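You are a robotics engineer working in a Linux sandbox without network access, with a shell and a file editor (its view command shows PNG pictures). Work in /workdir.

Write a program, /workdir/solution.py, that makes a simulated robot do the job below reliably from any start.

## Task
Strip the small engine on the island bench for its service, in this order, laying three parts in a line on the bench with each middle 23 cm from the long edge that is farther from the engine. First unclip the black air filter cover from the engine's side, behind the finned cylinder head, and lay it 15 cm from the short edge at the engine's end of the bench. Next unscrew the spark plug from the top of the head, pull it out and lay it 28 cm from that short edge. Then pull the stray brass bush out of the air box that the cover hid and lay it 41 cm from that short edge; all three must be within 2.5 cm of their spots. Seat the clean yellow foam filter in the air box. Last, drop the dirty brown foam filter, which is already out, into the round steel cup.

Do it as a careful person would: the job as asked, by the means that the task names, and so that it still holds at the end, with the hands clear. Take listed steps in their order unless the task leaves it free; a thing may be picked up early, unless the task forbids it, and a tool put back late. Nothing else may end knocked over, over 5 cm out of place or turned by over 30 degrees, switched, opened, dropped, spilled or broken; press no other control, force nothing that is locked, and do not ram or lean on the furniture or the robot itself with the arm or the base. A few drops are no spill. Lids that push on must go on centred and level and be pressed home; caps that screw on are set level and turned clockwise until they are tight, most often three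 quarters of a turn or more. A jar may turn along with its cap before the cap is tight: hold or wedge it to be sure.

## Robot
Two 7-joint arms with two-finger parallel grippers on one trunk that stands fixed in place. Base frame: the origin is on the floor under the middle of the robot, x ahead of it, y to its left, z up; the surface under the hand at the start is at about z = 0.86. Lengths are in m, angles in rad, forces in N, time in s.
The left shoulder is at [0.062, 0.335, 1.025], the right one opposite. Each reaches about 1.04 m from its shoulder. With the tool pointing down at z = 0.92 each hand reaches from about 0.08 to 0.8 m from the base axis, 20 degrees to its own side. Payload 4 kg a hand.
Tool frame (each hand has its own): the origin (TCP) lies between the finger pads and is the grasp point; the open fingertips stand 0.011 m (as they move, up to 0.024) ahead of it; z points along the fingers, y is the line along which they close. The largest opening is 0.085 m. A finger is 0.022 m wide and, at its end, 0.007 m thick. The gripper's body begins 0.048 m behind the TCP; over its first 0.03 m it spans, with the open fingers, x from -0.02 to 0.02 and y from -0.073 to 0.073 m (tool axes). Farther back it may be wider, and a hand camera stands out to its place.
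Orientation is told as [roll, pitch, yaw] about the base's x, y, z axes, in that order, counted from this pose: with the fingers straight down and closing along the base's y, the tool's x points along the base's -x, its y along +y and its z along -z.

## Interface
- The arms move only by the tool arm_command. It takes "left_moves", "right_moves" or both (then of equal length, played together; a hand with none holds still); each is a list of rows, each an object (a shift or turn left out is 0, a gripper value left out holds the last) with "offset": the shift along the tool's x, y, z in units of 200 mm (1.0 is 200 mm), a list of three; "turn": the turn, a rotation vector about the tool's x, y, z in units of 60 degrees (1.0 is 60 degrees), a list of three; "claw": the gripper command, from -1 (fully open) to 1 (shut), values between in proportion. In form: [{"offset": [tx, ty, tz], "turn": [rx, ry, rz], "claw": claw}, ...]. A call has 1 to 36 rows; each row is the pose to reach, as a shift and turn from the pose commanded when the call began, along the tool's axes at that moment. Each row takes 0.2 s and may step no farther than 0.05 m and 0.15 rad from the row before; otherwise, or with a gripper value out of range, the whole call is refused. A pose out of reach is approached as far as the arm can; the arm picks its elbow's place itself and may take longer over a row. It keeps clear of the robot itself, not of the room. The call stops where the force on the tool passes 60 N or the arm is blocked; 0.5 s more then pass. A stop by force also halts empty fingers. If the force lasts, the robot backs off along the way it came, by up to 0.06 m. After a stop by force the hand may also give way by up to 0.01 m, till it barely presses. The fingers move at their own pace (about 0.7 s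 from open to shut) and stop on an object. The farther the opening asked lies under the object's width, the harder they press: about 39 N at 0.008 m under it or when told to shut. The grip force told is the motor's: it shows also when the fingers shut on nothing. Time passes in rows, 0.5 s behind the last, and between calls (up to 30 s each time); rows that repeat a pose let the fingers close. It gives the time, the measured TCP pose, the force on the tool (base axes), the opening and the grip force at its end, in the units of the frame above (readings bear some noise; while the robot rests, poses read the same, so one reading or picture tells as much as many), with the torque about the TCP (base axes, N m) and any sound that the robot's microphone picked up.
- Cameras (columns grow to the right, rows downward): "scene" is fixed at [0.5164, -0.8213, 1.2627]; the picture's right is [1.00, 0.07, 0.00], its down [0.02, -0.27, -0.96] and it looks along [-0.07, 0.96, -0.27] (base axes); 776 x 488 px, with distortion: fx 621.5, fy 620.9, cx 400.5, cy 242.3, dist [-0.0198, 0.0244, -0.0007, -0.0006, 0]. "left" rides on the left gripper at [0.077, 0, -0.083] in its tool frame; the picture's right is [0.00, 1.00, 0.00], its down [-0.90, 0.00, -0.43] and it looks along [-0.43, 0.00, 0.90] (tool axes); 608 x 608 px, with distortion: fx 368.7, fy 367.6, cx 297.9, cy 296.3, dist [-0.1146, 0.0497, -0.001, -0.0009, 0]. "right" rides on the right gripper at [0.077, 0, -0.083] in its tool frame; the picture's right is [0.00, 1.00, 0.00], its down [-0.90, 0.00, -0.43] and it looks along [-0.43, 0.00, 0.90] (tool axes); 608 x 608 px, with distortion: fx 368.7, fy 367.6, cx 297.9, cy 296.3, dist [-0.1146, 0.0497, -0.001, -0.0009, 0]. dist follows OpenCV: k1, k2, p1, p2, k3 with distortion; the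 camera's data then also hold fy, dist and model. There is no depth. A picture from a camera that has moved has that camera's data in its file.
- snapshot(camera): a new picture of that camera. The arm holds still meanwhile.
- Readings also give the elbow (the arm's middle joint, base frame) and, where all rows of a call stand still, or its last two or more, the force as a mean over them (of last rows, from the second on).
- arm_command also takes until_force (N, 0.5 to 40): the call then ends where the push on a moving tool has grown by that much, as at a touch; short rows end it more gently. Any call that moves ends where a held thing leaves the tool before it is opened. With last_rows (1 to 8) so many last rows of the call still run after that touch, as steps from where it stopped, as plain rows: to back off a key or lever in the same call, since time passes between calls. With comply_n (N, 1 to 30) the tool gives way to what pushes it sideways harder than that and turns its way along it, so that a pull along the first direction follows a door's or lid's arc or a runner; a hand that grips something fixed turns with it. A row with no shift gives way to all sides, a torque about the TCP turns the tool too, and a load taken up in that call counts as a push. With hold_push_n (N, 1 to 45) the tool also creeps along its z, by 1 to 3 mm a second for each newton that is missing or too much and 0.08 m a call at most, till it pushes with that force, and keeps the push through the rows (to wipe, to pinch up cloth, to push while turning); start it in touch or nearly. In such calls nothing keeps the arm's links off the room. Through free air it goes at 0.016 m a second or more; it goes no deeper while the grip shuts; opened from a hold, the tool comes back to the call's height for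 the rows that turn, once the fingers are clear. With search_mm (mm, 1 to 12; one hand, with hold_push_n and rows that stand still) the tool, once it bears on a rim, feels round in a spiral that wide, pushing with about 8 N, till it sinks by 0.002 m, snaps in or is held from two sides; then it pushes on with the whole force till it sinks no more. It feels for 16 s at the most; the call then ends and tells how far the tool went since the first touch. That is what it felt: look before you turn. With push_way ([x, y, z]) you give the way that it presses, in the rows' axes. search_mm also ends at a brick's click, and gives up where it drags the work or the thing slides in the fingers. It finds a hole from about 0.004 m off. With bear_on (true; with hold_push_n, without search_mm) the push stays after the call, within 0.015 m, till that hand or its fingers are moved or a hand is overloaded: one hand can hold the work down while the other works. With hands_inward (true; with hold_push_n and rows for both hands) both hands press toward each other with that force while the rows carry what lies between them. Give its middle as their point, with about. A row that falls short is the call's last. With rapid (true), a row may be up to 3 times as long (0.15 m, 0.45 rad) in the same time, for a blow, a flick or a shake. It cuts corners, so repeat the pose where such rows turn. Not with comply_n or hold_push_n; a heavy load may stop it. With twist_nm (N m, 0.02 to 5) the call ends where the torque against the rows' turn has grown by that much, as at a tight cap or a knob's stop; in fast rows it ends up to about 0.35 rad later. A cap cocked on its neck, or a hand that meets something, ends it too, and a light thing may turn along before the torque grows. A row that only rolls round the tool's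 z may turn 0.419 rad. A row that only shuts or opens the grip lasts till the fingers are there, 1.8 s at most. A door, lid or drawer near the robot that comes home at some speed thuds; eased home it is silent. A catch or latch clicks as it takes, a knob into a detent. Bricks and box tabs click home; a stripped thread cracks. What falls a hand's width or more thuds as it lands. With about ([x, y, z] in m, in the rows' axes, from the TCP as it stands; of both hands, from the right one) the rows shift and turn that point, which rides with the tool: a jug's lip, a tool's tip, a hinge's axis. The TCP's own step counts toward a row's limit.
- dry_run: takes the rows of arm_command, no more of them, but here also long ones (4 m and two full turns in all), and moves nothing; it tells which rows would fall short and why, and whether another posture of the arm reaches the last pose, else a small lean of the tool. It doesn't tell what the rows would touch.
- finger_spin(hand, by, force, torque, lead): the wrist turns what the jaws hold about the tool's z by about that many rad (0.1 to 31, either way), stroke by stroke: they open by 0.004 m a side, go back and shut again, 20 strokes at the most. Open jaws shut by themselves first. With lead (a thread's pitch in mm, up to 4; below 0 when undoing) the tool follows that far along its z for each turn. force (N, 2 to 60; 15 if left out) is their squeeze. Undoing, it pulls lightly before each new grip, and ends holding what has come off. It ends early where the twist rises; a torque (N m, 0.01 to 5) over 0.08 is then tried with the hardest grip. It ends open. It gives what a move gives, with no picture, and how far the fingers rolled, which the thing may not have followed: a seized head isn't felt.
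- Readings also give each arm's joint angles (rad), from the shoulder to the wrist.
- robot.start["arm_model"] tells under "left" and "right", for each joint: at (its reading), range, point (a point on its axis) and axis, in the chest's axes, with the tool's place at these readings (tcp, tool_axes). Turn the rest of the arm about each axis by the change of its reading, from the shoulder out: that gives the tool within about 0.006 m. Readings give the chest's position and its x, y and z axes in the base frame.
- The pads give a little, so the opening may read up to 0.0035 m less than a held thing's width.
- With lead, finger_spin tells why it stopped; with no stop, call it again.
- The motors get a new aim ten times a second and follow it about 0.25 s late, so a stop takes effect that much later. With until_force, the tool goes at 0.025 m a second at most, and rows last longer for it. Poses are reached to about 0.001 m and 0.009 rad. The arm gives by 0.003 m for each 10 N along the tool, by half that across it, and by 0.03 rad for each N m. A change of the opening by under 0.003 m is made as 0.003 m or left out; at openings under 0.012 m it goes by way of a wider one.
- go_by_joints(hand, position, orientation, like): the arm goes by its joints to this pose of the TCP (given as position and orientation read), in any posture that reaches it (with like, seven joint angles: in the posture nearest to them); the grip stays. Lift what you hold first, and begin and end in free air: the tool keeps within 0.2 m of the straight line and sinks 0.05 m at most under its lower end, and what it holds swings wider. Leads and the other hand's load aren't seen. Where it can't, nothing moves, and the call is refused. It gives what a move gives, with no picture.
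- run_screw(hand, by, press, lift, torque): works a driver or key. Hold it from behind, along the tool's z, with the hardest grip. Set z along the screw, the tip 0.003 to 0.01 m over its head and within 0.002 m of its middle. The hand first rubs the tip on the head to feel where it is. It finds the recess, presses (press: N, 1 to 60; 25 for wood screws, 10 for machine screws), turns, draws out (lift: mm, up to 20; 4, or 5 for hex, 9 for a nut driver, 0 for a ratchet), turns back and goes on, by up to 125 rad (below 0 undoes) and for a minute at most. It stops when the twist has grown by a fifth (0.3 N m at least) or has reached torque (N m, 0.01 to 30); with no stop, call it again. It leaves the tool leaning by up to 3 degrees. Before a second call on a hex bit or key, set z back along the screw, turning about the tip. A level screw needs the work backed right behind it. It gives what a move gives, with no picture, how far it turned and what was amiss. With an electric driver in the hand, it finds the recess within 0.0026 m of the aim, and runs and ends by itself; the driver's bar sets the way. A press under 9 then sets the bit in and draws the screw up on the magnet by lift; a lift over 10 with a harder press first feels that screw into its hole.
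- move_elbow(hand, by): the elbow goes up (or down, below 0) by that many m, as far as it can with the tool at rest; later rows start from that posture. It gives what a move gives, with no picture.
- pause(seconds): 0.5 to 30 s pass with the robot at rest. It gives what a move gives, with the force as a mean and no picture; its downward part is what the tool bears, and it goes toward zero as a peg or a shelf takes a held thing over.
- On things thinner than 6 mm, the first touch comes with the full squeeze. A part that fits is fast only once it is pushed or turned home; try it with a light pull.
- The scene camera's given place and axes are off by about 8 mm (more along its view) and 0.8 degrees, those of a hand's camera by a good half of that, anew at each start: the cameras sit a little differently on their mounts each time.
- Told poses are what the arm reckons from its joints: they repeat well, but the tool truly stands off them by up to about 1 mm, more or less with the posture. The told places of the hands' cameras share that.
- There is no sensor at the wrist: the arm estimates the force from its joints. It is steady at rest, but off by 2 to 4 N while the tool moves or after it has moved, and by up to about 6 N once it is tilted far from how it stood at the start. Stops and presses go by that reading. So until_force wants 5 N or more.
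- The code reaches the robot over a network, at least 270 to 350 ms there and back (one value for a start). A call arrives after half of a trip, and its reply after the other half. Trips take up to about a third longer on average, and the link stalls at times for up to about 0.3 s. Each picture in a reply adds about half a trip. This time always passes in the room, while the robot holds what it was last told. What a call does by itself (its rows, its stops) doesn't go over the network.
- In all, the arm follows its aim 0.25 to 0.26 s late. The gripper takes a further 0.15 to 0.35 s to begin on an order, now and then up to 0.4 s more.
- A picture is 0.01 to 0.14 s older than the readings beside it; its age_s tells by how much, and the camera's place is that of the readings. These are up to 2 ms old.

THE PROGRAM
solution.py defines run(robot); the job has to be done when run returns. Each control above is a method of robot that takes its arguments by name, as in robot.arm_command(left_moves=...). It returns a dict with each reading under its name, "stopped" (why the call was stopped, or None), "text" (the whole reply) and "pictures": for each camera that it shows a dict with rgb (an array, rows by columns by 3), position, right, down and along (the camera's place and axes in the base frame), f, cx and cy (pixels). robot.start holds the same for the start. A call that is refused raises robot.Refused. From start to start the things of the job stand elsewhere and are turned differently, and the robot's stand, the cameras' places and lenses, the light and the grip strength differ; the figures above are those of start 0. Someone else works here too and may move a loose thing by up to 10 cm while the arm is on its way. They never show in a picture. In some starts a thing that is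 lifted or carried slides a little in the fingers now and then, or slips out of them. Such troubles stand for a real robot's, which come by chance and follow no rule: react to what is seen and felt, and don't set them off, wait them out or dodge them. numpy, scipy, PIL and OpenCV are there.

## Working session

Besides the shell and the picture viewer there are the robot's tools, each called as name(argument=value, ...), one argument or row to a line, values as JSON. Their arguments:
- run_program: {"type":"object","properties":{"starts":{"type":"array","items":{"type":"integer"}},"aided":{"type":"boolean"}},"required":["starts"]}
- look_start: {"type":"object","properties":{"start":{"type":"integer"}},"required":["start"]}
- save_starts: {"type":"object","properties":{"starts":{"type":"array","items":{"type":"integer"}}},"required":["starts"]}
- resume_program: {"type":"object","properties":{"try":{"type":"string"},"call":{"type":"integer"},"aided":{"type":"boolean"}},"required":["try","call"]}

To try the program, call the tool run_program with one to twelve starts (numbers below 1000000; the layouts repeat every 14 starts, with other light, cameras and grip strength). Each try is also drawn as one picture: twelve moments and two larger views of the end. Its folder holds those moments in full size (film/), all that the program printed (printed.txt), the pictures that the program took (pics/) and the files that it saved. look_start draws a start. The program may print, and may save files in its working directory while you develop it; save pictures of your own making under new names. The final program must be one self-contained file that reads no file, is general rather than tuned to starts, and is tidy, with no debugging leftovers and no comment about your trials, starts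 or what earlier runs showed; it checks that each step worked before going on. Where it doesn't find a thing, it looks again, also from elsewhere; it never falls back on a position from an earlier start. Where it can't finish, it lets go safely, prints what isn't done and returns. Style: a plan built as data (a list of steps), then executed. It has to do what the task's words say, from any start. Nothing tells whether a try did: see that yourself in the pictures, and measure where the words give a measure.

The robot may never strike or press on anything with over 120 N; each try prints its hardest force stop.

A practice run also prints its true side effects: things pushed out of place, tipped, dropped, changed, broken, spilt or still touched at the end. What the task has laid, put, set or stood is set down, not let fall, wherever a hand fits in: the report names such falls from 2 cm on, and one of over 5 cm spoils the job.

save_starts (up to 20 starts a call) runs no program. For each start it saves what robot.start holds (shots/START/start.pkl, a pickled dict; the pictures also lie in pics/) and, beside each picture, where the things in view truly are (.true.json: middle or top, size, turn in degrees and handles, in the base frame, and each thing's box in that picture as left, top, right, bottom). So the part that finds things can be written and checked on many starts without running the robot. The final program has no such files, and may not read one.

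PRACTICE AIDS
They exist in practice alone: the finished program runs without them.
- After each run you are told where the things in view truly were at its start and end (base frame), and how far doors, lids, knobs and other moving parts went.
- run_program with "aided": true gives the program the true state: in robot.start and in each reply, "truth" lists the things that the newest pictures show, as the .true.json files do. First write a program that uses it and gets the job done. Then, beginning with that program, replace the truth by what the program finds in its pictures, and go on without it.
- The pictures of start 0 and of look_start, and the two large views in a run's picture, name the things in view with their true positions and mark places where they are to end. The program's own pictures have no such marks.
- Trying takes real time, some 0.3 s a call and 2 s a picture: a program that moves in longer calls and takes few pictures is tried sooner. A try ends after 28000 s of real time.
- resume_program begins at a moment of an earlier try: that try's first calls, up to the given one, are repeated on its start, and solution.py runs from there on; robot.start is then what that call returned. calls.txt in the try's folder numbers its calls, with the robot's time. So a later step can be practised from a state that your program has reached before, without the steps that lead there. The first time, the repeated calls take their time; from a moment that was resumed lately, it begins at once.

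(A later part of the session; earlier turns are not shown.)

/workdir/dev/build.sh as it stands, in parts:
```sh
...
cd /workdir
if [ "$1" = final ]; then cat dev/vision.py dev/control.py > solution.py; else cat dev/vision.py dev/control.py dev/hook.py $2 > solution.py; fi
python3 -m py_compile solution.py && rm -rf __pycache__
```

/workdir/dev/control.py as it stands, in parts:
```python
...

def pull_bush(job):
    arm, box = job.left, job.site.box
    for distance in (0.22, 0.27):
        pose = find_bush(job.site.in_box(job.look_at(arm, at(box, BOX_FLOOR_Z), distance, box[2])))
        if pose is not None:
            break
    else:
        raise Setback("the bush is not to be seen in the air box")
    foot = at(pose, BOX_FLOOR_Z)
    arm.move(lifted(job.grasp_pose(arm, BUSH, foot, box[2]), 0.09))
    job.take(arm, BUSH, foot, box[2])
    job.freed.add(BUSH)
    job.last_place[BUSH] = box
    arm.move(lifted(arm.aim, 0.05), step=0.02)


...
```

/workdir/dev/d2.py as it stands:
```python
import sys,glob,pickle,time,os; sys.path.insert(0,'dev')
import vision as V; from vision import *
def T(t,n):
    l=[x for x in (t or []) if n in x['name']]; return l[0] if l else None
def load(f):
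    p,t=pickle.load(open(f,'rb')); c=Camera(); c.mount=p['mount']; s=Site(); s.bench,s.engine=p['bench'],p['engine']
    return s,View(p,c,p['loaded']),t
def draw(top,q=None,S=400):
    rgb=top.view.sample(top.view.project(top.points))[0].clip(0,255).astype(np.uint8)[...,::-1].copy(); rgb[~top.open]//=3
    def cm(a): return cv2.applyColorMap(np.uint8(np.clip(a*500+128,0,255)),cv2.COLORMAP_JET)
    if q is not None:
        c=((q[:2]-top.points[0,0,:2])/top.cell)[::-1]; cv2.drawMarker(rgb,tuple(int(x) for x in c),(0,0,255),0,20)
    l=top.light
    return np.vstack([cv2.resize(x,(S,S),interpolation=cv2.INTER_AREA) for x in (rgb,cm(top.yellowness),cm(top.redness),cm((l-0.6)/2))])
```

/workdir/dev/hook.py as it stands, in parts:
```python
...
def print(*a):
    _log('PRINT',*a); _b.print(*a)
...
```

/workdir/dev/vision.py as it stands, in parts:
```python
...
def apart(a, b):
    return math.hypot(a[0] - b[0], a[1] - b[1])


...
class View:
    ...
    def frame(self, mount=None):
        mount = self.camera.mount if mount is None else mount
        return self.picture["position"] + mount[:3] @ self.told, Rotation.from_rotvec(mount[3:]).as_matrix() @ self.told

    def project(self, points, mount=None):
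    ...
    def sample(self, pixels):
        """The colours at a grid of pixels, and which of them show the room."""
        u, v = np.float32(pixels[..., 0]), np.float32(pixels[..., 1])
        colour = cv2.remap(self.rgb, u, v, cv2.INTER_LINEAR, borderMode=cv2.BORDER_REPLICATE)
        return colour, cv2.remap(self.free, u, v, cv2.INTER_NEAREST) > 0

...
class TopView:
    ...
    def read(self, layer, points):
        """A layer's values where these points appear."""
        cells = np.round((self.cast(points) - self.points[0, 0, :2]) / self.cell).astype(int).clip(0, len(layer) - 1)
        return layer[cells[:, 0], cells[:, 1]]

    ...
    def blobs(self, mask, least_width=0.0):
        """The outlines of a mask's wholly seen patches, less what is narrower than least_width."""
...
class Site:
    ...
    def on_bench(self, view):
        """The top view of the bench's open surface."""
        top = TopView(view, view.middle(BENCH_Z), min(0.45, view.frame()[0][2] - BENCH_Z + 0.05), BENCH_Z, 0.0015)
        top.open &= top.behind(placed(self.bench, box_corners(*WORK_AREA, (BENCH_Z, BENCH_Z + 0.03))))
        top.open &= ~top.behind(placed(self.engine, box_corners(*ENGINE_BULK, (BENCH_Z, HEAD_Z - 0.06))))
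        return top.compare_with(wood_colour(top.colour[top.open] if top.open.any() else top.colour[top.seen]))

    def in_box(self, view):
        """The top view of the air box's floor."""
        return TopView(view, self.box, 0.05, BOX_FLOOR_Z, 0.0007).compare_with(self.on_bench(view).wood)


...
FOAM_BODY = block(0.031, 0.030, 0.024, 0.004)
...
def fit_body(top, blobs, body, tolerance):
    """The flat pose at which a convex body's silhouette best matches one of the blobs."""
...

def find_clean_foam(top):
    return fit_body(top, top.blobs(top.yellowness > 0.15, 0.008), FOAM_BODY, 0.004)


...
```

run_program(
  starts=[100,101,102,103,104,105,106,107,108,109],
  aided=true,
)

```text
start 100: the program ran to its end; ended at 299 s after 147 calls; force stops 0; side effects: none; picture: runs/008_start100/film.png
truly, at the start (base frame, m): air filter cover middle [0.63, 0.355, 1.036], turned 0.0 degrees; island bench top top [1.1, 0.12, 0.86], turned 0.0 degrees; sooty spark plug middle [0.52, 0.32, 1.067], turned 0.0 degrees; new foam air filter middle [0.42, 0.1, 0.872]; engine air box top [0.63, 0.355, 0.989], turned 0.0 degrees; dirty foam air filter middle [0.82, -0.15, 0.872]; steel parts cup middle [0.44, -0.175, 0.885], turned 78.0 degrees; front left head bolt middle [0.476, 0.276, 1.051], turned to 150.0 degrees (shut 0.0, open 240.0); back left head bolt middle [0.476, 0.364, 1.051], turned to 240.0 degrees (shut 0.0, open 240.0); front right head bolt middle [0.564, 0.276, 1.051], turned to 150.0 degrees (shut 0.0, open 240.0); engine flywheel middle [0.428, 0.32, 0.937], turned to 0.0 degrees (shut 0.0, open 360.0); back right head bolt middle [0.564, 0.364, 1.051], turned to 240.0 degrees (shut 0.0, open 240.0); nut bin middle [0.34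, 0.22, 0.88], turned 180.0 degrees; hex nut middle [0.34, 0.222, 0.868], turned -160.0 degrees; hex nut middle [0.34, 0.255, 0.868], turned 180.0 degrees; hex nut middle [0.34, 0.189, 0.868], turned -140.0 degrees
truly, at the end (base frame, m): air filter cover middle [0.453, -0.048, 0.876], turned 0.0 degrees; sooty spark plug middle [0.577, -0.038, 0.87], turned -129.0 degrees; bronze bush middle [0.713, -0.047, 0.866], turned 147.0 degrees; new foam air filter middle [0.631, 0.354, 1.001]; engine air box top [0.63, 0.355, 0.989], turned 0.0 degrees; dirty foam air filter middle [0.44, -0.176, 0.875]; steel parts cup middle [0.441, -0.174, 0.885], turned 78.0 degrees; back left head bolt middle [0.476, 0.364, 1.051], turned to 240.0 degrees (shut 0.0, open 240.0); front left head bolt middle [0.476, 0.276, 1.051], turned to 150.0 degrees (shut 0.0, open 240.0); back right head bolt middle [0.564, 0.364, 1.051], turned to 240.0 degrees (shut 0.0, open 240.0); engine flywheel middle [0.428, 0.32, 0.937], turned to 0.0 degrees (shut 0.0, open 360.0); front right head bolt middle [0.564, 0.276, 1.051], turned to 150.0 degrees (shut 0.0, open 240.0); oil filler cap middle [0.608, 0.265, 0.991], turned 0.0 degrees; hex nut middle [0.34, 0.255, 0.868], turned 180.0 degrees; nut bin middle [0.34, 0.22, 0.88], turned 180.0 degrees
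truly, parts that move: front left head bolt turns from 0 (shut) to 240 (open) degrees: 150 at the start, 150 to 150 on the way, 150 at the end; back left head bolt turns from 0 (shut) to 240 (open) degrees: 240 at the start, 240 to 240 on the way, 240 at the end; front right head bolt turns from 0 (shut) to 240 (open) degrees: 150 at the start, 150 to 150 on the way, 150 at the end; engine flywheel turns from 0 (shut) to 360 (open) degrees: 0 at the start, 0 to 0 on the way, 0 at the end; back right head bolt turns from 0 (shut) to 240 (open) degrees: 240 at the start, 240 to 240 on the way, 240 at the end; front left wheel nut turns from 0 (shut) to 240 (open) degrees: 150 at the start, 150 to 150 on the way, 150 at the end; back left wheel nut turns from 0 (shut) to 240 (open) degrees: 240 at the start, 240 to 240 on the way, 240 at the end; front right wheel nut turns from 0 (shut) to 240 (open) degrees: 240 at the start, 240 to 240 on the way, 240 at the end
The job is done.

start 101: the program ran to its end; ended at 304 s after 148 calls; force stops 0; side effects: none; picture: runs/008_start101/film.png
truly, at the start (base frame, m): air filter cover middle [0.53, 0.305, 1.036], turned 0.0 degrees; island bench top top [1.0, 0.07, 0.86], turned 0.0 degrees; sooty spark plug middle [0.42, 0.27, 1.067], turned 0.0 degrees; new foam air filter middle [0.32, 0.05, 0.872]; engine air box top [0.53, 0.305, 0.989], turned 0.0 degrees; dirty foam air filter middle [0.72, -0.2, 0.872]; steel parts cup middle [0.378, -0.23, 0.885], turned -115.0 degrees; front left head bolt middle [0.376, 0.226, 1.051], turned to 150.0 degrees (shut 0.0, open 240.0); front right head bolt middle [0.464, 0.226, 1.051], turned to 150.0 degrees (shut 0.0, open 240.0); back left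 head bolt middle [0.376, 0.314, 1.051], turned to 240.0 degrees (shut 0.0, open 240.0); back right head bolt middle [0.464, 0.314, 1.051], turned to 240.0 degrees (shut 0.0, open 240.0); oil filler cap middle [0.508, 0.215, 0.991], turned 0.0 degrees; engine flywheel middle [0.328, 0.27, 0.937], turned to 0.0 degrees (shut 0.0, open 360.0); nut bin middle [0.24, 0.17, 0.88], turned 180.0 degrees; hex nut middle [0.24, 0.172, 0.868], turned -160.0 degrees; hex nut middle [0.24, 0.139, 0.868], turned -140.0 degrees
truly, at the end (base frame, m): air filter cover middle [0.351, -0.1, 0.876], turned 0.0 degrees; sooty spark plug middle [0.486, -0.097, 0.87], turned -136.0 degrees; bronze bush middle [0.613, -0.101, 0.866], turned 145.0 degrees; new foam air filter middle [0.529, 0.304, 1.001]; engine air box top [0.53, 0.305, 0.989], turned 0.0 degrees; dirty foam air filter middle [0.377, -0.23, 0.875]; steel parts cup middle [0.378, -0.23, 0.885], turned -115.0 degrees; back left head bolt middle [0.376, 0.314, 1.051], turned to 240.0 degrees (shut 0.0, open 240.0); back right head bolt middle [0.464, 0.314, 1.051], turned to 240.0 degrees (shut 0.0, open 240.0); front left head bolt middle [0.376, 0.226, 1.051], turned to 150.0 degrees (shut 0.0, open 240.0); front right head bolt middle [0.464, 0.226, 1.051], turned to 150.0 degrees (shut 0.0, open 240.0); engine flywheel middle [0.328, 0.27, 0.937], turned to 0.0 degrees (shut 0.0, open 360.0); oil filler cap middle [0.508, 0.215, 0.991], turned 0.0 degrees; hex nut middle [0.24, 0.205, 0.868], turned 180.0 degrees
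truly, parts that move: front left head bolt turns from 0 (shut) to 240 (open) degrees: 150 at the start, 150 to 150 on the way, 150 at the end; front right head bolt turns from 0 (shut) to 240 (open) degrees: 150 at the start, 150 to 150 on the way, 150 at the end; back left head bolt turns from 0 (shut) to 240 (open) degrees: 240 at the start, 240 to 240 on the way, 240 at the end; back right head bolt turns from 0 (shut) to 240 (open) degrees: 240 at the start, 240 to 240 on the way, 240 at the end; engine flywheel turns from 0 (shut) to 360 (open) degrees: 0 at the start, 0 to 0 on the way, 0 at the end; front left wheel nut turns from 0 (shut) to 240 (open) degrees: 150 at the start, 150 to 150 on the way, 150 at the end; back left wheel nut turns from 0 (shut) to 240 (open) degrees: 240 at the start, 240 to 240 on the way, 240 at the end; front right wheel nut turns from 0 (shut) to 240 (open) degrees: 240 at the start, 240 to 240 on the way, 240 at the end
The job is done.

start 102: the program ran to its end; ended at 499 s after 267 calls; force stops 0; side effects: none; picture: runs/008_start102/film.png
truly, at the start (base frame, m): air filter cover middle [0.53, 0.355, 1.036], turned 0.0 degrees; island bench top top [1.0, 0.12, 0.86], turned 0.0 degrees; sooty spark plug middle [0.42, 0.32, 1.067], turned 0.0 degrees; new foam air filter middle [0.32, 0.1, 0.872]; engine air box top [0.53, 0.355, 0.989], turned 0.0 degrees; dirty foam air filter middle [0.72, -0.15, 0.872]; steel parts cup middle [0.437, -0.22, 0.885], turned 146.0 degrees; front left head bolt middle [0.376, 0.276, 1.051], turned to 150.0 degrees (shut 0.0, open 240.0); front right head bolt middle [0.464, 0.276, 1.051], turned to 150.0 degrees (shut 0.0, open 240.0); back left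 head bolt middle [0.376, 0.364, 1.051], turned to 240.0 degrees (shut 0.0, open 240.0); back right head bolt middle [0.464, 0.364, 1.051], turned to 240.0 degrees (shut 0.0, open 240.0); oil filler cap middle [0.508, 0.265, 0.991], turned 0.0 degrees; engine flywheel middle [0.328, 0.32, 0.937], turned to 0.0 degrees (shut 0.0, open 360.0); nut bin middle [0.24, 0.22, 0.88], turned 180.0 degrees; hex nut middle [0.24, 0.189, 0.868], turned -140.0 degrees; hex nut middle [0.24, 0.222, 0.868], turned -160.0 degrees
truly, at the end (base frame, m): air filter cover middle [0.35, -0.049, 0.876], turned 0.0 degrees; sooty spark plug middle [0.472, -0.051, 0.87], turned 48.0 degrees; bronze bush middle [0.609, -0.049, 0.866], turned 143.0 degrees; new foam air filter middle [0.527, 0.355, 1.001]; engine air box top [0.53, 0.355, 0.989], turned 0.0 degrees; dirty foam air filter middle [0.437, -0.219, 0.875]; steel parts cup middle [0.437, -0.22, 0.885], turned 146.0 degrees; back left head bolt middle [0.376, 0.364, 1.051], turned to 240.0 degrees (shut 0.0, open 240.0); back right head bolt middle [0.464, 0.364, 1.051], turned to 240.0 degrees (shut 0.0, open 240.0); front left head bolt middle [0.376, 0.276, 1.051], turned to 150.0 degrees (shut 0.0, open 240.0); front right head bolt middle [0.464, 0.276, 1.051], turned to 150.0 degrees (shut 0.0, open 240.0); engine flywheel middle [0.328, 0.32, 0.937], turned to 0.0 degrees (shut 0.0, open 360.0); oil filler cap middle [0.508, 0.265, 0.991], turned 0.0 degrees; nut bin middle [0.24, 0.22, 0.88], turned 180.0 degrees
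truly, parts that move: front left head bolt turns from 0 (shut) to 240 (open) degrees: 150 at the start, 150 to 150 on the way, 150 at the end; front right head bolt turns from 0 (shut) to 240 (open) degrees: 150 at the start, 150 to 150 on the way, 150 at the end; back left head bolt turns from 0 (shut) to 240 (open) degrees: 240 at the start, 240 to 240 on the way, 240 at the end; back right head bolt turns from 0 (shut) to 240 (open) degrees: 240 at the start, 240 to 240 on the way, 240 at the end; engine flywheel turns from 0 (shut) to 360 (open) degrees: 0 at the start, 0 to 0 on the way, 0 at the end; front left wheel nut turns from 0 (shut) to 240 (open) degrees: 150 at the start, 150 to 150 on the way, 150 at the end; back left wheel nut turns from 0 (shut) to 240 (open) degrees: 240 at the start, 240 to 240 on the way, 240 at the end; front right wheel nut turns from 0 (shut) to 240 (open) degrees: 240 at the start, 240 to 240 on the way, 240 at the end
seat the clean filter in the air box: not right yet
seat the clean filter in the air box: not right yet
seat the clean filter in the air box: not right yet
seat the clean filter in the air box: not right yet
The job is done.

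start 103: the program ran to its end; ended at 296 s after 148 calls; force stops 0; side effects: none; picture: runs/008_start103/film.png
truly, at the start (base frame, m): air filter cover middle [0.63, 0.355, 1.036], turned 0.0 degrees; island bench top top [1.1, 0.12, 0.86], turned 0.0 degrees; sooty spark plug middle [0.52, 0.32, 1.067], turned 0.0 degrees; new foam air filter middle [0.42, 0.1, 0.872]; engine air box top [0.63, 0.355, 0.989], turned 0.0 degrees; dirty foam air filter middle [0.82, -0.15, 0.872]; steel parts cup middle [0.447, -0.206, 0.885], turned -162.0 degrees; back left head bolt middle [0.476, 0.364, 1.051], turned to 240.0 degrees (shut 0.0, open 240.0); back right head bolt middle [0.564, 0.364, 1.051], turned to 240.0 degrees (shut 0.0, open 240.0); front left head bolt middle [0.476, 0.276, 1.051], turned to 150.0 degrees (shut 0.0, open 240.0)
truly, at the end (base frame, m): air filter cover middle [0.449, -0.049, 0.876], turned 0.0 degrees; sooty spark plug middle [0.579, -0.039, 0.87], turned -127.0 degrees; bronze bush middle [0.709, -0.047, 0.866], turned 148.0 degrees; new foam air filter middle [0.627, 0.355, 1.001]; engine air box top [0.63, 0.355, 0.989], turned 0.0 degrees; dirty foam air filter middle [0.446, -0.207, 0.875]; steel parts cup middle [0.447, -0.206, 0.885], turned -162.0 degrees; back left head bolt middle [0.476, 0.364, 1.051], turned to 240.0 degrees (shut 0.0, open 240.0); front left head bolt middle [0.476, 0.276, 1.051], turned to 150.0 degrees (shut 0.0, open 240.0); back right head bolt middle [0.564, 0.364, 1.051], turned to 240.0 degrees (shut 0.0, open 240.0); engine flywheel middle [0.428, 0.32, 0.937], turned to 0.0 degrees (shut 0.0, open 360.0); front right head bolt middle [0.564, 0.276, 1.051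], turned to 150.0 degrees (shut 0.0, open 240.0); oil filler cap middle [0.608, 0.265, 0.991], turned 0.0 degrees; hex nut middle [0.34, 0.255, 0.868], turned -180.0 degrees; nut bin middle [0.34, 0.22, 0.88], turned -180.0 degrees; hex nut middle [0.34, 0.222, 0.868], turned -160.0 degrees
truly, parts that move: back left head bolt turns from 0 (shut) to 240 (open) degrees: 240 at the start, 240 to 240 on the way, 240 at the end; back right head bolt turns from 0 (shut) to 240 (open) degrees: 240 at the start, 240 to 240 on the way, 240 at the end; front left head bolt turns from 0 (shut) to 240 (open) degrees: 150 at the start, 150 to 150 on the way, 150 at the end; engine flywheel turns from 0 (shut) to 360 (open) degrees: 0 at the start, 0 to 0 on the way, 0 at the end; front right head bolt turns from 0 (shut) to 240 (open) degrees: 150 at the start, 150 to 150 on the way, 150 at the end; front left wheel nut turns from 0 (shut) to 240 (open) degrees: 150 at the start, 150 to 150 on the way, 150 at the end; back left wheel nut turns from 0 (shut) to 240 (open) degrees: 240 at the start, 240 to 240 on the way, 240 at the end; front right wheel nut turns from 0 (shut) to 240 (open) degrees: 240 at the start, 240 to 240 on the way, 240 at the end
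The job is done.

start 104: the program ran to its end; ended at 475 s after 251 calls; force stops 0; side effects: none; picture: runs/008_start104/film.png
truly, at the start (base frame, m): air filter cover middle [0.53, 0.305, 1.036], turned 0.0 degrees; island bench top top [1.0, 0.07, 0.86], turned 0.0 degrees; sooty spark plug middle [0.42, 0.27, 1.067], turned 0.0 degrees; new foam air filter middle [0.32, 0.05, 0.872]; engine air box top [0.53, 0.305, 0.989], turned 0.0 degrees; dirty foam air filter middle [0.72, -0.2, 0.872]; steel parts cup middle [0.571, -0.218, 0.885], turned 96.0 degrees; back left head bolt middle [0.376, 0.314, 1.051], turned to 240.0 degrees (shut 0.0, open 240.0); front left head bolt middle [0.376, 0.226, 1.051], turned to 150.0 degrees (shut 0.0, open 240.0); front right head bolt middle [0.464, 0.226, 1.051], turned to 150.0 degrees (shut 0.0, open 240.0); back right head bolt middle [0.464, 0.314, 1.051], turned to 240.0 degrees (shut 0.0, open 240.0); oil filler cap middle [0.508, 0.215, 0.991], turned 0.0 degrees
truly, at the end (base frame, m): air filter cover middle [0.35, -0.1, 0.876], turned 0.0 degrees; sooty spark plug middle [0.485, -0.093, 0.87], turned -136.0 degrees; bronze bush middle [0.611, -0.1, 0.866], turned 148.0 degrees; new foam air filter middle [0.532, 0.304, 1.001]; engine air box top [0.53, 0.305, 0.989], turned 0.0 degrees; dirty foam air filter middle [0.57, -0.216, 0.875]; steel parts cup middle [0.571, -0.218, 0.885], turned 96.0 degrees; back left head bolt middle [0.376, 0.314, 1.051], turned to 240.0 degrees (shut 0.0, open 240.0); back right head bolt middle [0.464, 0.314, 1.051], turned to 240.0 degrees (shut 0.0, open 240.0); front left head bolt middle [0.376, 0.226, 1.051], turned to 150.0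 degrees (shut 0.0, open 240.0); front right head bolt middle [0.464, 0.226, 1.051], turned to 150.0 degrees (shut 0.0, open 240.0); engine flywheel middle [0.328, 0.27, 0.937], turned to 0.0 degrees (shut 0.0, open 360.0); oil filler cap middle [0.508, 0.215, 0.991], turned 0.0 degrees; hex nut middle [0.24, 0.205, 0.868], turned -180.0 degrees
truly, parts that move: back left head bolt turns from 0 (shut) to 240 (open) degrees: 240 at the start, 240 to 240 on the way, 240 at the end; front left head bolt turns from 0 (shut) to 240 (open) degrees: 150 at the start, 150 to 150 on the way, 150 at the end; front right head bolt turns from 0 (shut) to 240 (open) degrees: 150 at the start, 150 to 150 on the way, 150 at the end; back right head bolt turns from 0 (shut) to 240 (open) degrees: 240 at the start, 240 to 240 on the way, 240 at the end; engine flywheel turns from 0 (shut) to 360 (open) degrees: 0 at the start, 0 to 0 on the way, 0 at the end; front left wheel nut turns from 0 (shut) to 240 (open) degrees: 150 at the start, 150 to 150 on the way, 150 at the end; back left wheel nut turns from 0 (shut) to 240 (open) degrees: 240 at the start, 240 to 240 on the way, 240 at the end; front right wheel nut turns from 0 (shut) to 240 (open) degrees: 240 at the start, 240 to 240 on the way, 240 at the end
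pull out the brass bush and lay it on its spot: it slipped out of the fingers
seat the clean filter in the air box: not right yet
seat the clean filter in the air box: not right yet
The job is done.

start 105: the program ran to its end; ended at 461 s after 237 calls; force stops 0; side effects: none; picture: runs/008_start105/film.png
truly, at the start (base frame, m): air filter cover middle [0.53, 0.355, 1.036], turned 0.0 degrees; island bench top top [1.0, 0.12, 0.86], turned 0.0 degrees; sooty spark plug middle [0.42, 0.32, 1.067], turned 0.0 degrees; new foam air filter middle [0.32, 0.1, 0.872]; engine air box top [0.53, 0.355, 0.989], turned 0.0 degrees; dirty foam air filter middle [0.72, -0.15, 0.872]; steel parts cup middle [0.537, -0.198, 0.885], turned -5.0 degrees; front left head bolt middle [0.376, 0.276, 1.051], turned to 150.0 degrees (shut 0.0, open 240.0); front right head bolt middle [0.464, 0.276, 1.051], turned to 150.0 degrees (shut 0.0, open 240.0); back left head bolt middle [0.376, 0.364, 1.051], turned to 240.0 degrees (shut 0.0, open 240.0); back right head bolt middle [0.464, 0.364, 1.051], turned to 240.0 degrees (shut 0.0, open 240.0); oil filler cap middle [0.508, 0.265, 0.991], turned 0.0 degrees; engine flywheel middle [0.328, 0.32, 0.937], turned to 0.0 degrees (shut 0.0, open 360.0); nut bin middle [0.24, 0.22, 0.88], turned -180.0 degrees; hex nut middle [0.24, 0.189, 0.868], turned -140.0 degrees; hex nut middle [0.24, 0.222, 0.868], turned -160.0 degrees
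truly, at the end (base frame, m): air filter cover middle [0.351, -0.048, 0.876], turned 0.0 degrees; sooty spark plug middle [0.469, -0.049, 0.87], turned 48.0 degrees; bronze bush middle [0.61, -0.05, 0.866], turned 143.0 degrees; new foam air filter middle [0.533, 0.356, 1.001]; engine air box top [0.53, 0.355, 0.989], turned 0.0 degrees; dirty foam air filter middle [0.537, -0.198, 0.875]; steel parts cup middle [0.537, -0.198, 0.885], turned -5.0 degrees; back left head bolt middle [0.376, 0.364, 1.051], turned to 240.0 degrees (shut 0.0, open 240.0); back right head bolt middle [0.464, 0.364, 1.051], turned to 240.0 degrees (shut 0.0, open 240.0); front left head bolt middle [0.376, 0.276, 1.051], turned to 150.0 degrees (shut 0.0, open 240.0); front right head bolt middle [0.464, 0.276, 1.051], turned to 150.0 degrees (shut 0.0, open 240.0); engine flywheel middle [0.328, 0.32, 0.937], turned to 0.0 degrees (shut 0.0, open 360.0); oil filler cap middle [0.508, 0.265, 0.991], turned 0.0 degrees; hex nut middle [0.24, 0.255, 0.868], turned -180.0 degrees; nut bin middle [0.24, 0.22, 0.88], turned -180.0 degrees
truly, parts that move: front left head bolt turns from 0 (shut) to 240 (open) degrees: 150 at the start, 150 to 150 on the way, 150 at the end; front right head bolt turns from 0 (shut) to 240 (open) degrees: 150 at the start, 150 to 150 on the way, 150 at the end; back left head bolt turns from 0 (shut) to 240 (open) degrees: 240 at the start, 240 to 240 on the way, 240 at the end; back right head bolt turns from 0 (shut) to 240 (open) degrees: 240 at the start, 240 to 240 on the way, 240 at the end; engine flywheel turns from 0 (shut) to 360 (open) degrees: 0 at the start, 0 to 0 on the way, 0 at the end; front left wheel nut turns from 0 (shut) to 240 (open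) degrees: 150 at the start, 150 to 150 on the way, 150 at the end; back left wheel nut turns from 0 (shut) to 240 (open) degrees: 240 at the start, 240 to 240 on the way, 240 at the end; front right wheel nut turns from 0 (shut) to 240 (open) degrees: 240 at the start, 240 to 240 on the way, 240 at the end
seat the clean filter in the air box: not right yet
seat the clean filter in the air box: not right yet
seat the clean filter in the air box: not right yet
The job is done.

start 106: the program ran to its end; ended at 457 s after 243 calls; force stops 0; side effects: none; picture: runs/008_start106/film.png
truly, at the start (base frame, m): air filter cover middle [0.53, 0.305, 1.036], turned 0.0 degrees; island bench top top [1.0, 0.07, 0.86], turned 0.0 degrees; sooty spark plug middle [0.42, 0.27, 1.067], turned 0.0 degrees; new foam air filter middle [0.32, 0.05, 0.872]; engine air box top [0.53, 0.305, 0.989], turned 0.0 degrees; dirty foam air filter middle [0.72, -0.2, 0.872]; steel parts cup middle [0.396, -0.255, 0.885], turned 103.0 degrees; back left head bolt middle [0.376, 0.314, 1.051], turned to 240.0 degrees (shut 0.0, open 240.0); front left head bolt middle [0.376, 0.226, 1.051], turned to 150.0 degrees (shut 0.0, open 240.0); front right head bolt middle [0.464, 0.226, 1.051], turned to 150.0 degrees (shut 0.0, open 240.0); back right head bolt middle [0.464, 0.314, 1.051], turned to 240.0 degrees (shut 0.0, open 240.0); oil filler cap middle [0.508, 0.215, 0.991], turned 0.0 degrees
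truly, at the end (base frame, m): air filter cover middle [0.351, -0.102, 0.876], turned 0.0 degrees; sooty spark plug middle [0.474, -0.101, 0.87], turned 45.0 degrees; bronze bush middle [0.611, -0.101, 0.866], turned 146.0 degrees; new foam air filter middle [0.532, 0.303, 1.001]; engine air box top [0.53, 0.305, 0.989], turned 0.0 degrees; dirty foam air filter middle [0.72, -0.2, 0.872]; steel parts cup middle [0.396, -0.255, 0.885], turned 103.0 degrees; back left head bolt middle [0.376, 0.314, 1.051], turned to 240.0 degrees (shut 0.0, open 240.0); back right head bolt middle [0.464, 0.314, 1.051], turned to 240.0 degrees (shut 0.0, open 240.0); front left head bolt middle [0.376, 0.226, 1.051], turned to 150.0 degrees (shut 0.0, open 240.0); front right head bolt middle [0.464, 0.226, 1.051], turned to 150.0 degrees (shut 0.0, open 240.0); engine flywheel middle [0.328, 0.27, 0.937], turned to 0.0 degrees (shut 0.0, open 360.0); oil filler cap middle [0.508, 0.215, 0.991], turned 0.0 degrees; hex nut middle [0.24, 0.205, 0.868], turned 180.0 degrees
truly, parts that move: back left head bolt turns from 0 (shut) to 240 (open) degrees: 240 at the start, 240 to 240 on the way, 240 at the end; front left head bolt turns from 0 (shut) to 240 (open) degrees: 150 at the start, 150 to 150 on the way, 150 at the end; front right head bolt turns from 0 (shut) to 240 (open) degrees: 150 at the start, 150 to 150 on the way, 150 at the end; back right head bolt turns from 0 (shut) to 240 (open) degrees: 240 at the start, 240 to 240 on the way, 240 at the end; engine flywheel turns from 0 (shut) to 360 (open) degrees: 0 at the start, 0 to 0 on the way, 0 at the end; front left wheel nut turns from 0 (shut) to 240 (open) degrees: 150 at the start, 150 to 150 on the way, 150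 at the end; back left wheel nut turns from 0 (shut) to 240 (open) degrees: 240 at the start, 240 to 240 on the way, 240 at the end; front right wheel nut turns from 0 (shut) to 240 (open) degrees: 240 at the start, 240 to 240 on the way, 240 at the end
seat the clean filter in the air box: not right yet
seat the clean filter in the air box: not right yet
seat the clean filter in the air box: not right yet
seat the clean filter in the air box: not right yet
seat the clean filter in the air box: not right yet
Not done: seat the clean filter in the air box; drop the dirty filter into the steel cup

start 107: the program ran to its end; ended at 301 s after 148 calls; force stops 0; side effects: none; picture: runs/008_start107/film.png
truly, at the start (base frame, m): air filter cover middle [0.58, 0.405, 1.036], turned 0.0 degrees; island bench top top [1.05, 0.17, 0.86], turned 0.0 degrees; sooty spark plug middle [0.47, 0.37, 1.067], turned 0.0 degrees; new foam air filter middle [0.37, 0.15, 0.872]; engine air box top [0.58, 0.405, 0.989], turned 0.0 degrees; dirty foam air filter middle [0.77, -0.1, 0.872]; steel parts cup middle [0.619, -0.176, 0.885], turned -81.0 degrees; back left head bolt middle [0.426, 0.414, 1.051], turned to 240.0 degrees (shut 0.0, open 240.0); back right head bolt middle [0.514, 0.414, 1.051], turned to 240.0 degrees (shut 0.0, open 240.0); front left head bolt middle [0.426, 0.326, 1.051], turned to 150.0 degrees (shut 0.0, open 240.0); engine flywheel middle [0.378, 0.37, 0.937], turned to 0.0 degrees (shut 0.0, open 360.0)
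truly, at the end (base frame, m): air filter cover middle [0.402, 0.001, 0.876], turned 0.0 degrees; sooty spark plug middle [0.53, 0.009, 0.87], turned -127.0 degrees; bronze bush middle [0.662, 0.001, 0.866], turned 143.0 degrees; new foam air filter middle [0.578, 0.405, 1.001]; engine air box top [0.58, 0.405, 0.989], turned 0.0 degrees; dirty foam air filter middle [0.621, -0.178, 0.875]; steel parts cup middle [0.619, -0.176, 0.885], turned -81.0 degrees; back left head bolt middle [0.426, 0.414, 1.051], turned to 240.0 degrees (shut 0.0, open 240.0); front left head bolt middle [0.426, 0.326, 1.051], turned to 150.0 degrees (shut 0.0, open 240.0); back right head bolt middle [0.514, 0.414, 1.051], turned to 240.0 degrees (shut 0.0, open 240.0); front right head bolt middle [0.514, 0.326, 1.051], turned to 150.0 degrees (shut 0.0, open 240.0); engine flywheel middle [0.378, 0.37, 0.937], turned to 0.0 degrees (shut 0.0, open 360.0); oil filler cap middle [0.558, 0.315, 0.991], turned 0.0 degrees; hex nut middle [0.29, 0.305, 0.868], turned 180.0 degrees; nut bin middle [0.29, 0.27, 0.88], turned 180.0 degrees; hex nut middle [0.29, 0.272, 0.868], turned -160.0 degrees
truly, parts that move: back left head bolt turns from 0 (shut) to 240 (open) degrees: 240 at the start, 240 to 240 on the way, 240 at the end; back right head bolt turns from 0 (shut) to 240 (open) degrees: 240 at the start, 240 to 240 on the way, 240 at the end; front left head bolt turns from 0 (shut) to 240 (open) degrees: 150 at the start, 150 to 150 on the way, 150 at the end; engine flywheel turns from 0 (shut) to 360 (open) degrees: 0 at the start, 0 to 0 on the way, 0 at the end; front right head bolt turns from 0 (shut) to 240 (open) degrees: 150 at the start, 150 to 150 on the way, 150 at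 the end; front left wheel nut turns from 0 (shut) to 240 (open) degrees: 150 at the start, 150 to 150 on the way, 150 at the end; back left wheel nut turns from 0 (shut) to 240 (open) degrees: 240 at the start, 240 to 240 on the way, 240 at the end; front right wheel nut turns from 0 (shut) to 240 (open) degrees: 240 at the start, 240 to 240 on the way, 240 at the end
The job is done.

start 108: the program ran to its end; ended at 309 s after 147 calls; force stops 0; side effects: none; picture: runs/008_start108/film.png
truly, at the start (base frame, m): air filter cover middle [0.53, 0.355, 1.036], turned 0.0 degrees; island bench top top [1.0, 0.12, 0.86], turned 0.0 degrees; sooty spark plug middle [0.42, 0.32, 1.067], turned 0.0 degrees; new foam air filter middle [0.32, 0.1, 0.872]; engine air box top [0.53, 0.355, 0.989], turned 0.0 degrees; dirty foam air filter middle [0.72, -0.15, 0.872]; steel parts cup middle [0.335, -0.174, 0.885], turned -125.0 degrees; front left head bolt middle [0.376, 0.276, 1.051], turned to 150.0 degrees (shut 0.0, open 240.0); front right head bolt middle [0.464, 0.276, 1.051], turned to 150.0 degrees (shut 0.0, open 240.0); back left head bolt middle [0.376, 0.364, 1.051], turned to 240.0 degrees (shut 0.0, open 240.0); back right head bolt middle [0.464, 0.364, 1.051], turned to 240.0 degrees (shut 0.0, open 240.0); oil filler cap middle [0.508, 0.265, 0.991], turned 0.0 degrees; engine flywheel middle [0.328, 0.32, 0.937], turned to 0.0 degrees (shut 0.0, open 360.0); nut bin middle [0.24, 0.22, 0.88], turned 180.0 degrees; hex nut middle [0.24, 0.189, 0.868], turned -140.0 degrees; hex nut middle [0.24, 0.222, 0.868], turned -160.0 degrees
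truly, at the end (base frame, m): air filter cover middle [0.35, -0.052, 0.876], turned 0.0 degrees; sooty spark plug middle [0.47, -0.053, 0.87], turned 48.0 degrees; bronze bush middle [0.61, -0.052, 0.866], turned 142.0 degrees; new foam air filter middle [0.531, 0.356, 1.001]; engine air box top [0.53, 0.355, 0.989], turned 0.0 degrees; dirty foam air filter middle [0.337, -0.173, 0.875]; steel parts cup middle [0.335, -0.174, 0.885], turned -125.0 degrees; back left head bolt middle [0.376, 0.364, 1.051], turned to 240.0 degrees (shut 0.0, open 240.0); back right head bolt middle [0.464, 0.364, 1.051], turned to 240.0 degrees (shut 0.0, open 240.0); front left head bolt middle [0.376, 0.276, 1.051], turned to 150.0 degrees (shut 0.0, open 240.0); front right head bolt middle [0.464, 0.276, 1.051], turned to 150.0 degrees (shut 0.0, open 240.0); engine flywheel middle [0.328, 0.32, 0.937], turned to 0.0 degrees (shut 0.0, open 360.0); oil filler cap middle [0.508, 0.265, 0.991], turned 0.0 degrees; hex nut middle [0.24, 0.255, 0.868], turned 180.0 degrees; nut bin middle [0.24, 0.22, 0.88], turned 180.0 degrees
truly, parts that move: front left head bolt turns from 0 (shut) to 240 (open) degrees: 150 at the start, 150 to 150 on the way, 150 at the end; front right head bolt turns from 0 (shut) to 240 (open) degrees: 150 at the start, 150 to 150 on the way, 150 at the end; back left head bolt turns from 0 (shut) to 240 (open) degrees: 240 at the start, 240 to 240 on the way, 240 at the end; back right head bolt turns from 0 (shut) to 240 (open) degrees: 240 at the start, 240 to 240 on the way, 240 at the end; engine flywheel turns from 0 (shut) to 360 (open) degrees: 0 at the start, 0 to 0 on the way, 0 at the end; front left wheel nut turns from 0 (shut) to 240 (open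) degrees: 150 at the start, 150 to 150 on the way, 150 at the end; back left wheel nut turns from 0 (shut) to 240 (open) degrees: 240 at the start, 240 to 240 on the way, 240 at the end; front right wheel nut turns from 0 (shut) to 240 (open) degrees: 240 at the start, 240 to 240 on the way, 240 at the end
The job is done.

start 109: the program ran to its end; ended at 306 s after 147 calls; force stops 0; side effects: none; picture: runs/008_start109/film.png
truly, at the start (base frame, m): air filter cover middle [0.58, 0.355, 1.036], turned 0.0 degrees; island bench top top [1.05, 0.12, 0.86], turned 0.0 degrees; sooty spark plug middle [0.47, 0.32, 1.067], turned 0.0 degrees; new foam air filter middle [0.37, 0.1, 0.872]; engine air box top [0.58, 0.355, 0.989], turned 0.0 degrees; dirty foam air filter middle [0.77, -0.15, 0.872]; steel parts cup middle [0.337, -0.17, 0.885], turned -11.0 degrees; back left head bolt middle [0.426, 0.364, 1.051], turned to 240.0 degrees (shut 0.0, open 240.0); back right head bolt middle [0.514, 0.364, 1.051], turned to 240.0 degrees (shut 0.0, open 240.0); front left head bolt middle [0.426, 0.276, 1.051], turned to 150.0 degrees (shut 0.0, open 240.0); front right head bolt middle [0.514, 0.276, 1.051], turned to 150.0 degrees (shut 0.0, open 240.0); engine flywheel middle [0.378, 0.32, 0.937], turned to 0.0 degrees (shut 0.0, open 360.0)
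truly, at the end (base frame, m): air filter cover middle [0.399, -0.048, 0.876], turned 0.0 degrees; island bench top top [1.05, 0.12, 0.86], turned 0.0 degrees; sooty spark plug middle [0.531, -0.04, 0.87], turned -129.0 degrees; bronze bush middle [0.659, -0.047, 0.866], turned 145.0 degrees; new foam air filter middle [0.58, 0.355, 1.001]; engine air box top [0.58, 0.355, 0.989], turned 0.0 degrees; dirty foam air filter middle [0.339, -0.171, 0.875]; steel parts cup middle [0.337, -0.17, 0.885], turned -11.0 degrees; back left head bolt middle [0.426, 0.364, 1.051], turned to 240.0 degrees (shut 0.0, open 240.0); back right head bolt middle [0.514, 0.364, 1.051], turned to 240.0 degrees (shut 0.0, open 240.0); front left head bolt middle [0.426, 0.276, 1.051], turned to 150.0 degrees (shut 0.0, open 240.0); front right head bolt middle [0.514, 0.276, 1.051], turned to 150.0 degrees (shut 0.0, open 240.0); engine flywheel middle [0.378, 0.32, 0.937], turned to 0.0 degrees (shut 0.0, open 360.0); oil filler cap middle [0.558, 0.265, 0.991], turned 0.0 degrees; hex nut middle [0.29, 0.255, 0.868], turned 180.0 degrees; nut bin middle [0.29, 0.22, 0.88], turned 180.0 degrees
truly, parts that move: back left head bolt turns from 0 (shut) to 240 (open) degrees: 240 at the start, 240 to 240 on the way, 240 at the end; back right head bolt turns from 0 (shut) to 240 (open) degrees: 240 at the start, 240 to 240 on the way, 240 at the end; front left head bolt turns from 0 (shut) to 240 (open) degrees: 150 at the start, 150 to 150 on the way, 150 at the end; front right head bolt turns from 0 (shut) to 240 (open) degrees: 150 at the start, 150 to 150 on the way, 150 at the end; engine flywheel turns from 0 (shut) to 360 (open) degrees: 0 at the start, 0 to 0 on the way, 0 at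 the end; front left wheel nut turns from 0 (shut) to 240 (open) degrees: 150 at the start, 150 to 150 on the way, 150 at the end; back left wheel nut turns from 0 (shut) to 240 (open) degrees: 240 at the start, 240 to 240 on the way, 240 at the end; grease gun lever turns from 0 (shut) to 14 (open) degrees: -0 at the start, -0 to -0 on the way, -0 at the end
The job is done.
```

```bash
cd /workdir; python3 - <<'E'
import sys; sys.path.insert(0,'dev')
from d2 import *
ims=[]
for r in (102,104,105,106,100):
    fs=[f for f in sorted(glob.glob(f'runs/008_start{r}/*.pkl')) if 'seated' in pickle.load(open(f,'rb'))[0]['who']][:1]
    for f in fs:
        s,v,t=load(f); top=s.in_box(v); q=find_clean_foam(top)
        print(f,None if q is None else np.round((q-s.box)*1000,1), top.wood, np.median(top.colour[50:90,50:90].reshape(-1,3),0), np.median(top.yellowness[50:90,50:90]),len(top.blobs(top.yellowness>0.15,0.008)))
        ims.append(np.vstack([cv2.resize(v.rgb.astype(np.uint8)[...,::-1],(360,360)),draw(top,q,360)[:720]]))
cv2.imwrite('z.png',np.hstack(ims))
E
```

```text
runs/008_start102/114_l.pkl None [241.68883 220.98071 177.50182] [236.3247  228.      118.43359] 0.28407848 1
runs/008_start104/126_l.pkl None [284.61642 244.77734 199.3982 ] [254.99951  254.00342  110.887695] 0.37489593 1
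runs/008_start105/114_l.pkl None [278.42114 249.84985 197.71678] [254.8706   254.71875  117.592285] 0.334039 1
runs/008_start106/120_l.pkl None [280.83557 255.95117 219.86531] [254.58984 254.52881 172.375  ] 0.16864356 1
runs/008_start100/114_l.pkl [-7.0000e-01 -5.0000e-01  1.6044e+03] [247.9608 219.9375 185.123 ] [254.90479 234.43945 106.6875 ] 0.37204424 1
```

View /workdir/z.png

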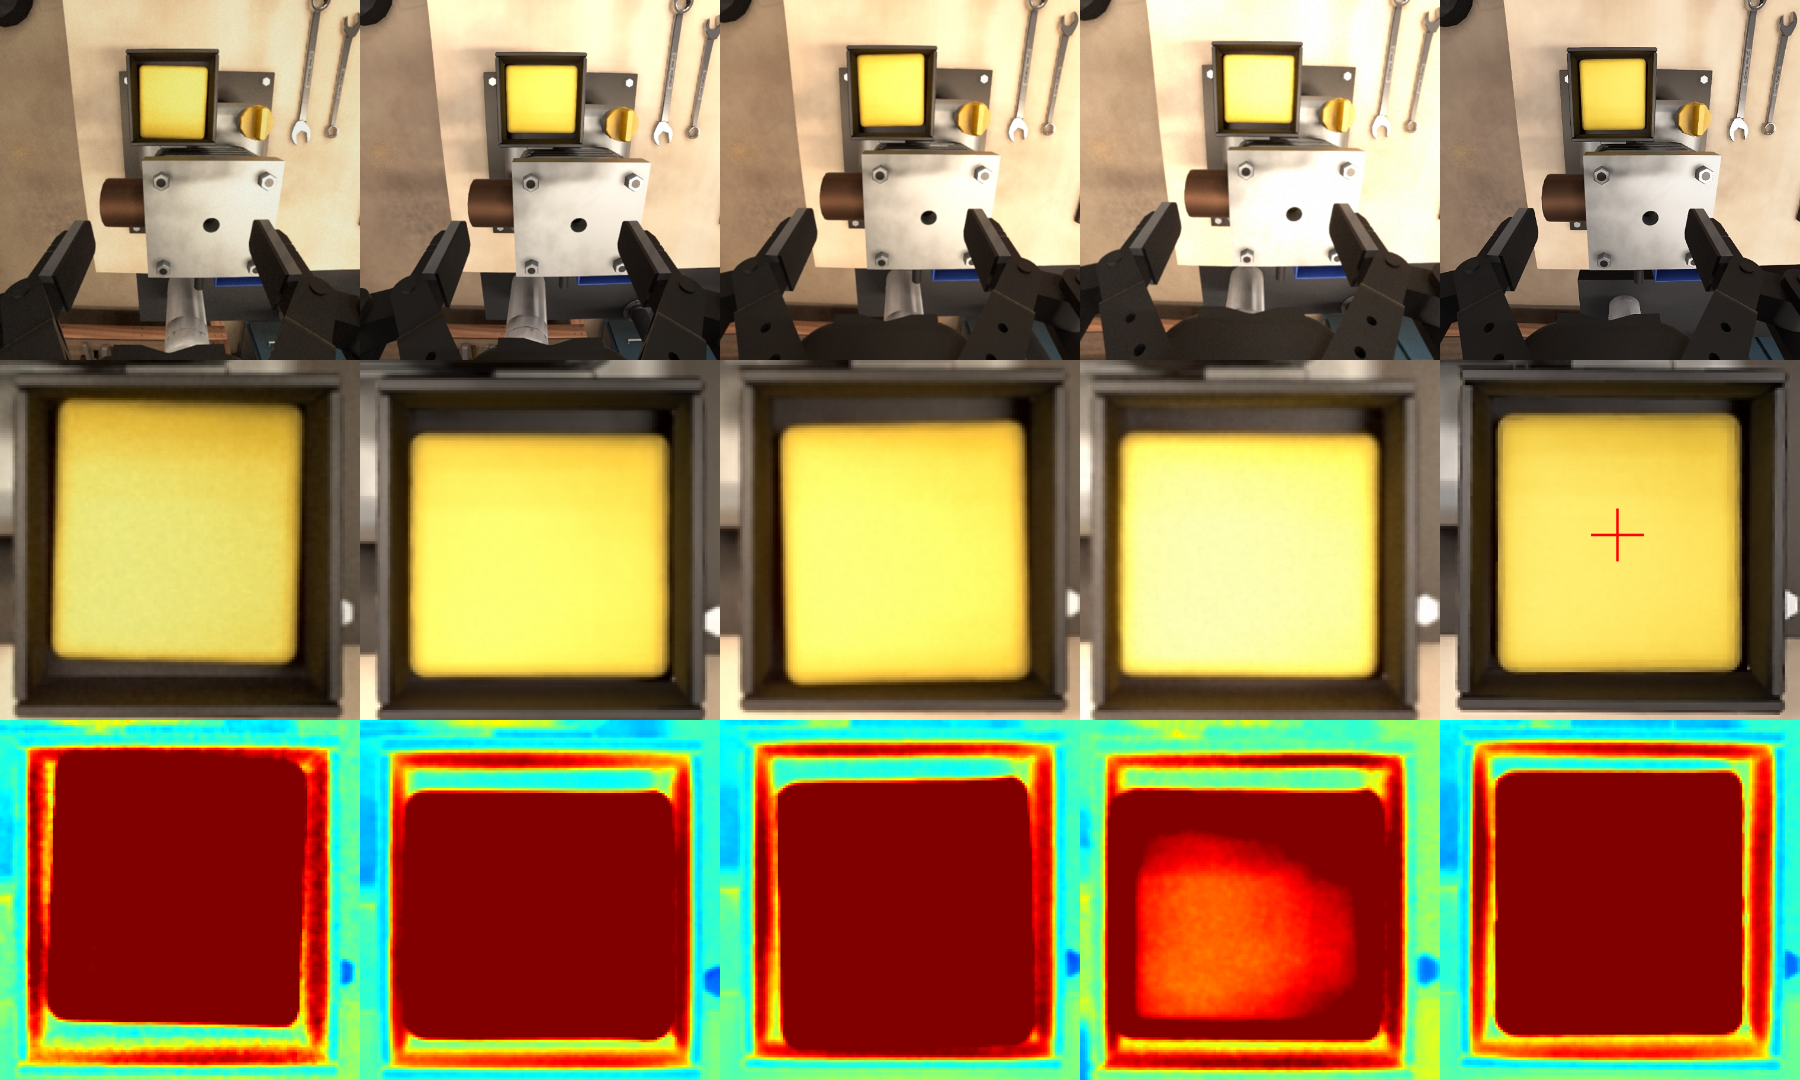

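```bash
cd /workdir; python3 - <<'E'
s=open('dev/vision.py').read()
s=s.replace('''def find_clean_foam(top):
    return fit_body(top, top.blobs(top.yellowness > 0.15, 0.008), FOAM_BODY, 0.004)
''','''def yellow(top):
    return (top.light > 0.35) & (top.yellowness > np.where(top.light > 0.85, 0.07, 0.15))


def find_clean_foam(top):
    return fit_body(top, top.blobs(yellow(top), 0.008), FOAM_BODY, 0.004)
''')
open('dev/vision.py','w').write(s)
E
cat > dev/t8.py <<'E'
import sys; sys.path.insert(0,'dev')
from d2 import *
from multiprocessing import Pool
F={'new foam':find_clean_foam,'dirty':find_dirty_foam,'bush':find_bush,'filter cover':find_cover,'spark':find_plug,'parts cup':find_cup}
pats=sys.argv[1].split(','); want=sys.argv[2:]
def one(f):
    s,v,t=load(f); out=[]
    if s.bench is None or v.frame()[1][2][2]>-0.6 or t is None: return out
    top=s.on_bench(v); loaded=v.picture['loaded']
    for n,fn in F.items():
        if want and not any(w in n for w in want): continue
        o=T(t,n); q=fn(top); vis=False
        if o and o['centre'][2]<0.9:
            h=0.035 if n=='spark' else o.get('size',[0.062])[0]/2+0.004
            P=np.array([[o['centre'][0]+a*h,o['centre'][1]+b*h,z] for a in(-1,0,1) for b in(-1,0,1) for z in (0.86,2*o['centre'][2]-0.86)])
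            vis=v.sample(v.project(P)[None])[1].all() and top.read(top.open,P).all() and apart(o['centre'],top.points[len(top.points)//2,len(top.points)//2])<0.25
            if n=='dirty' and T(t,'parts cup') and apart(T(t,'parts cup')['centre'],o['centre'])<0.03: continue
        out.append((n,f,q is not None,vis,apart(q,o['centre']) if (q is not None and o) else None))
    if 'seated' in v.picture['who'] or 'pull_bush' in v.picture['who']:
        n,fn=('new foam',find_clean_foam) if 'seated' in v.picture['who'] else ('bush',find_bush)
        o=T(t,n); q=fn(s.in_box(v)); out.append(('box '+n,f,q is not None,o is not None and o['centre'][2]>0.98,apart(q,o['centre']) if (q is not None and o) else None))
    return out
cv2.setNumThreads(1)
fs=sorted(sum([glob.glob(p+'/*.pkl') for p in pats],[]))
R={}
with Pool(2) as p:
    for out in p.imap(one,fs,8):
        for x in out: R.setdefault(x[0],[]).append(x[1:])
sh=lambda f:f.replace('runs/','').replace('start','s')[:-4]
for n,l in R.items():
    good=[x for x in l if x[1] and x[3] is not None and x[3]<0.02]
    false=[x for x in l if x[1] and (x[3] is None or x[3]>=0.02)]
    miss=[x for x in l if x[2] and x not in good]
    print(n,len(good),'err',np.round(np.percentile([x[3]*1000 for x in good] or [0],[50,90,100]),1),'bad',[(sh(x[0]),round(x[3]*1000)) for x in good if x[3]>0.005][:5])
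    if false: print('   false',len(false),[sh(x[0]) for x in false][:8])
    if miss: print('   miss',len(miss),[sh(x[0]) for x in miss][:8])
E
time python3 dev/t8.py 'runs/008_*'
```

```text
new foam 22 err [1.5 2.8 3.3] bad []
dirty 40 err [1.8 3.4 4.6] bad []
bush 104 err [1.8 2.4 3.1] bad []
   miss 4 ['008_s102/130_l', '008_s102/160_l', '008_s102/190_l', '008_s102/220_l']
filter cover 76 err [1.5 3.1 4. ] bad []
spark 110 err [2.2 4.2 5.9] bad [('008_s105/207_r', 5), ('008_s105/217_r', 6), ('008_s105/224_r', 5), ('008_s105/236_r', 6)]
   false 9 ['008_s102/124_l', '008_s102/154_l', '008_s102/196_l', '008_s102/226_l', '008_s104/093_l', '008_s104/167_l', '008_s104/197_l', '008_s104/227_l']
   miss 1 ['008_s106/216_l']
parts cup 61 err [1.6 2.5 3.9] bad []
   false 2 ['008_s101/078_l', '008_s101/140_l']
box bush 10 err [1.4 2.2 2.6] bad []
box new foam 49 err [1.5 1.7 2.6] bad []
real	0m16.670s
user	0m29.390s
sys	0m3.405s
```

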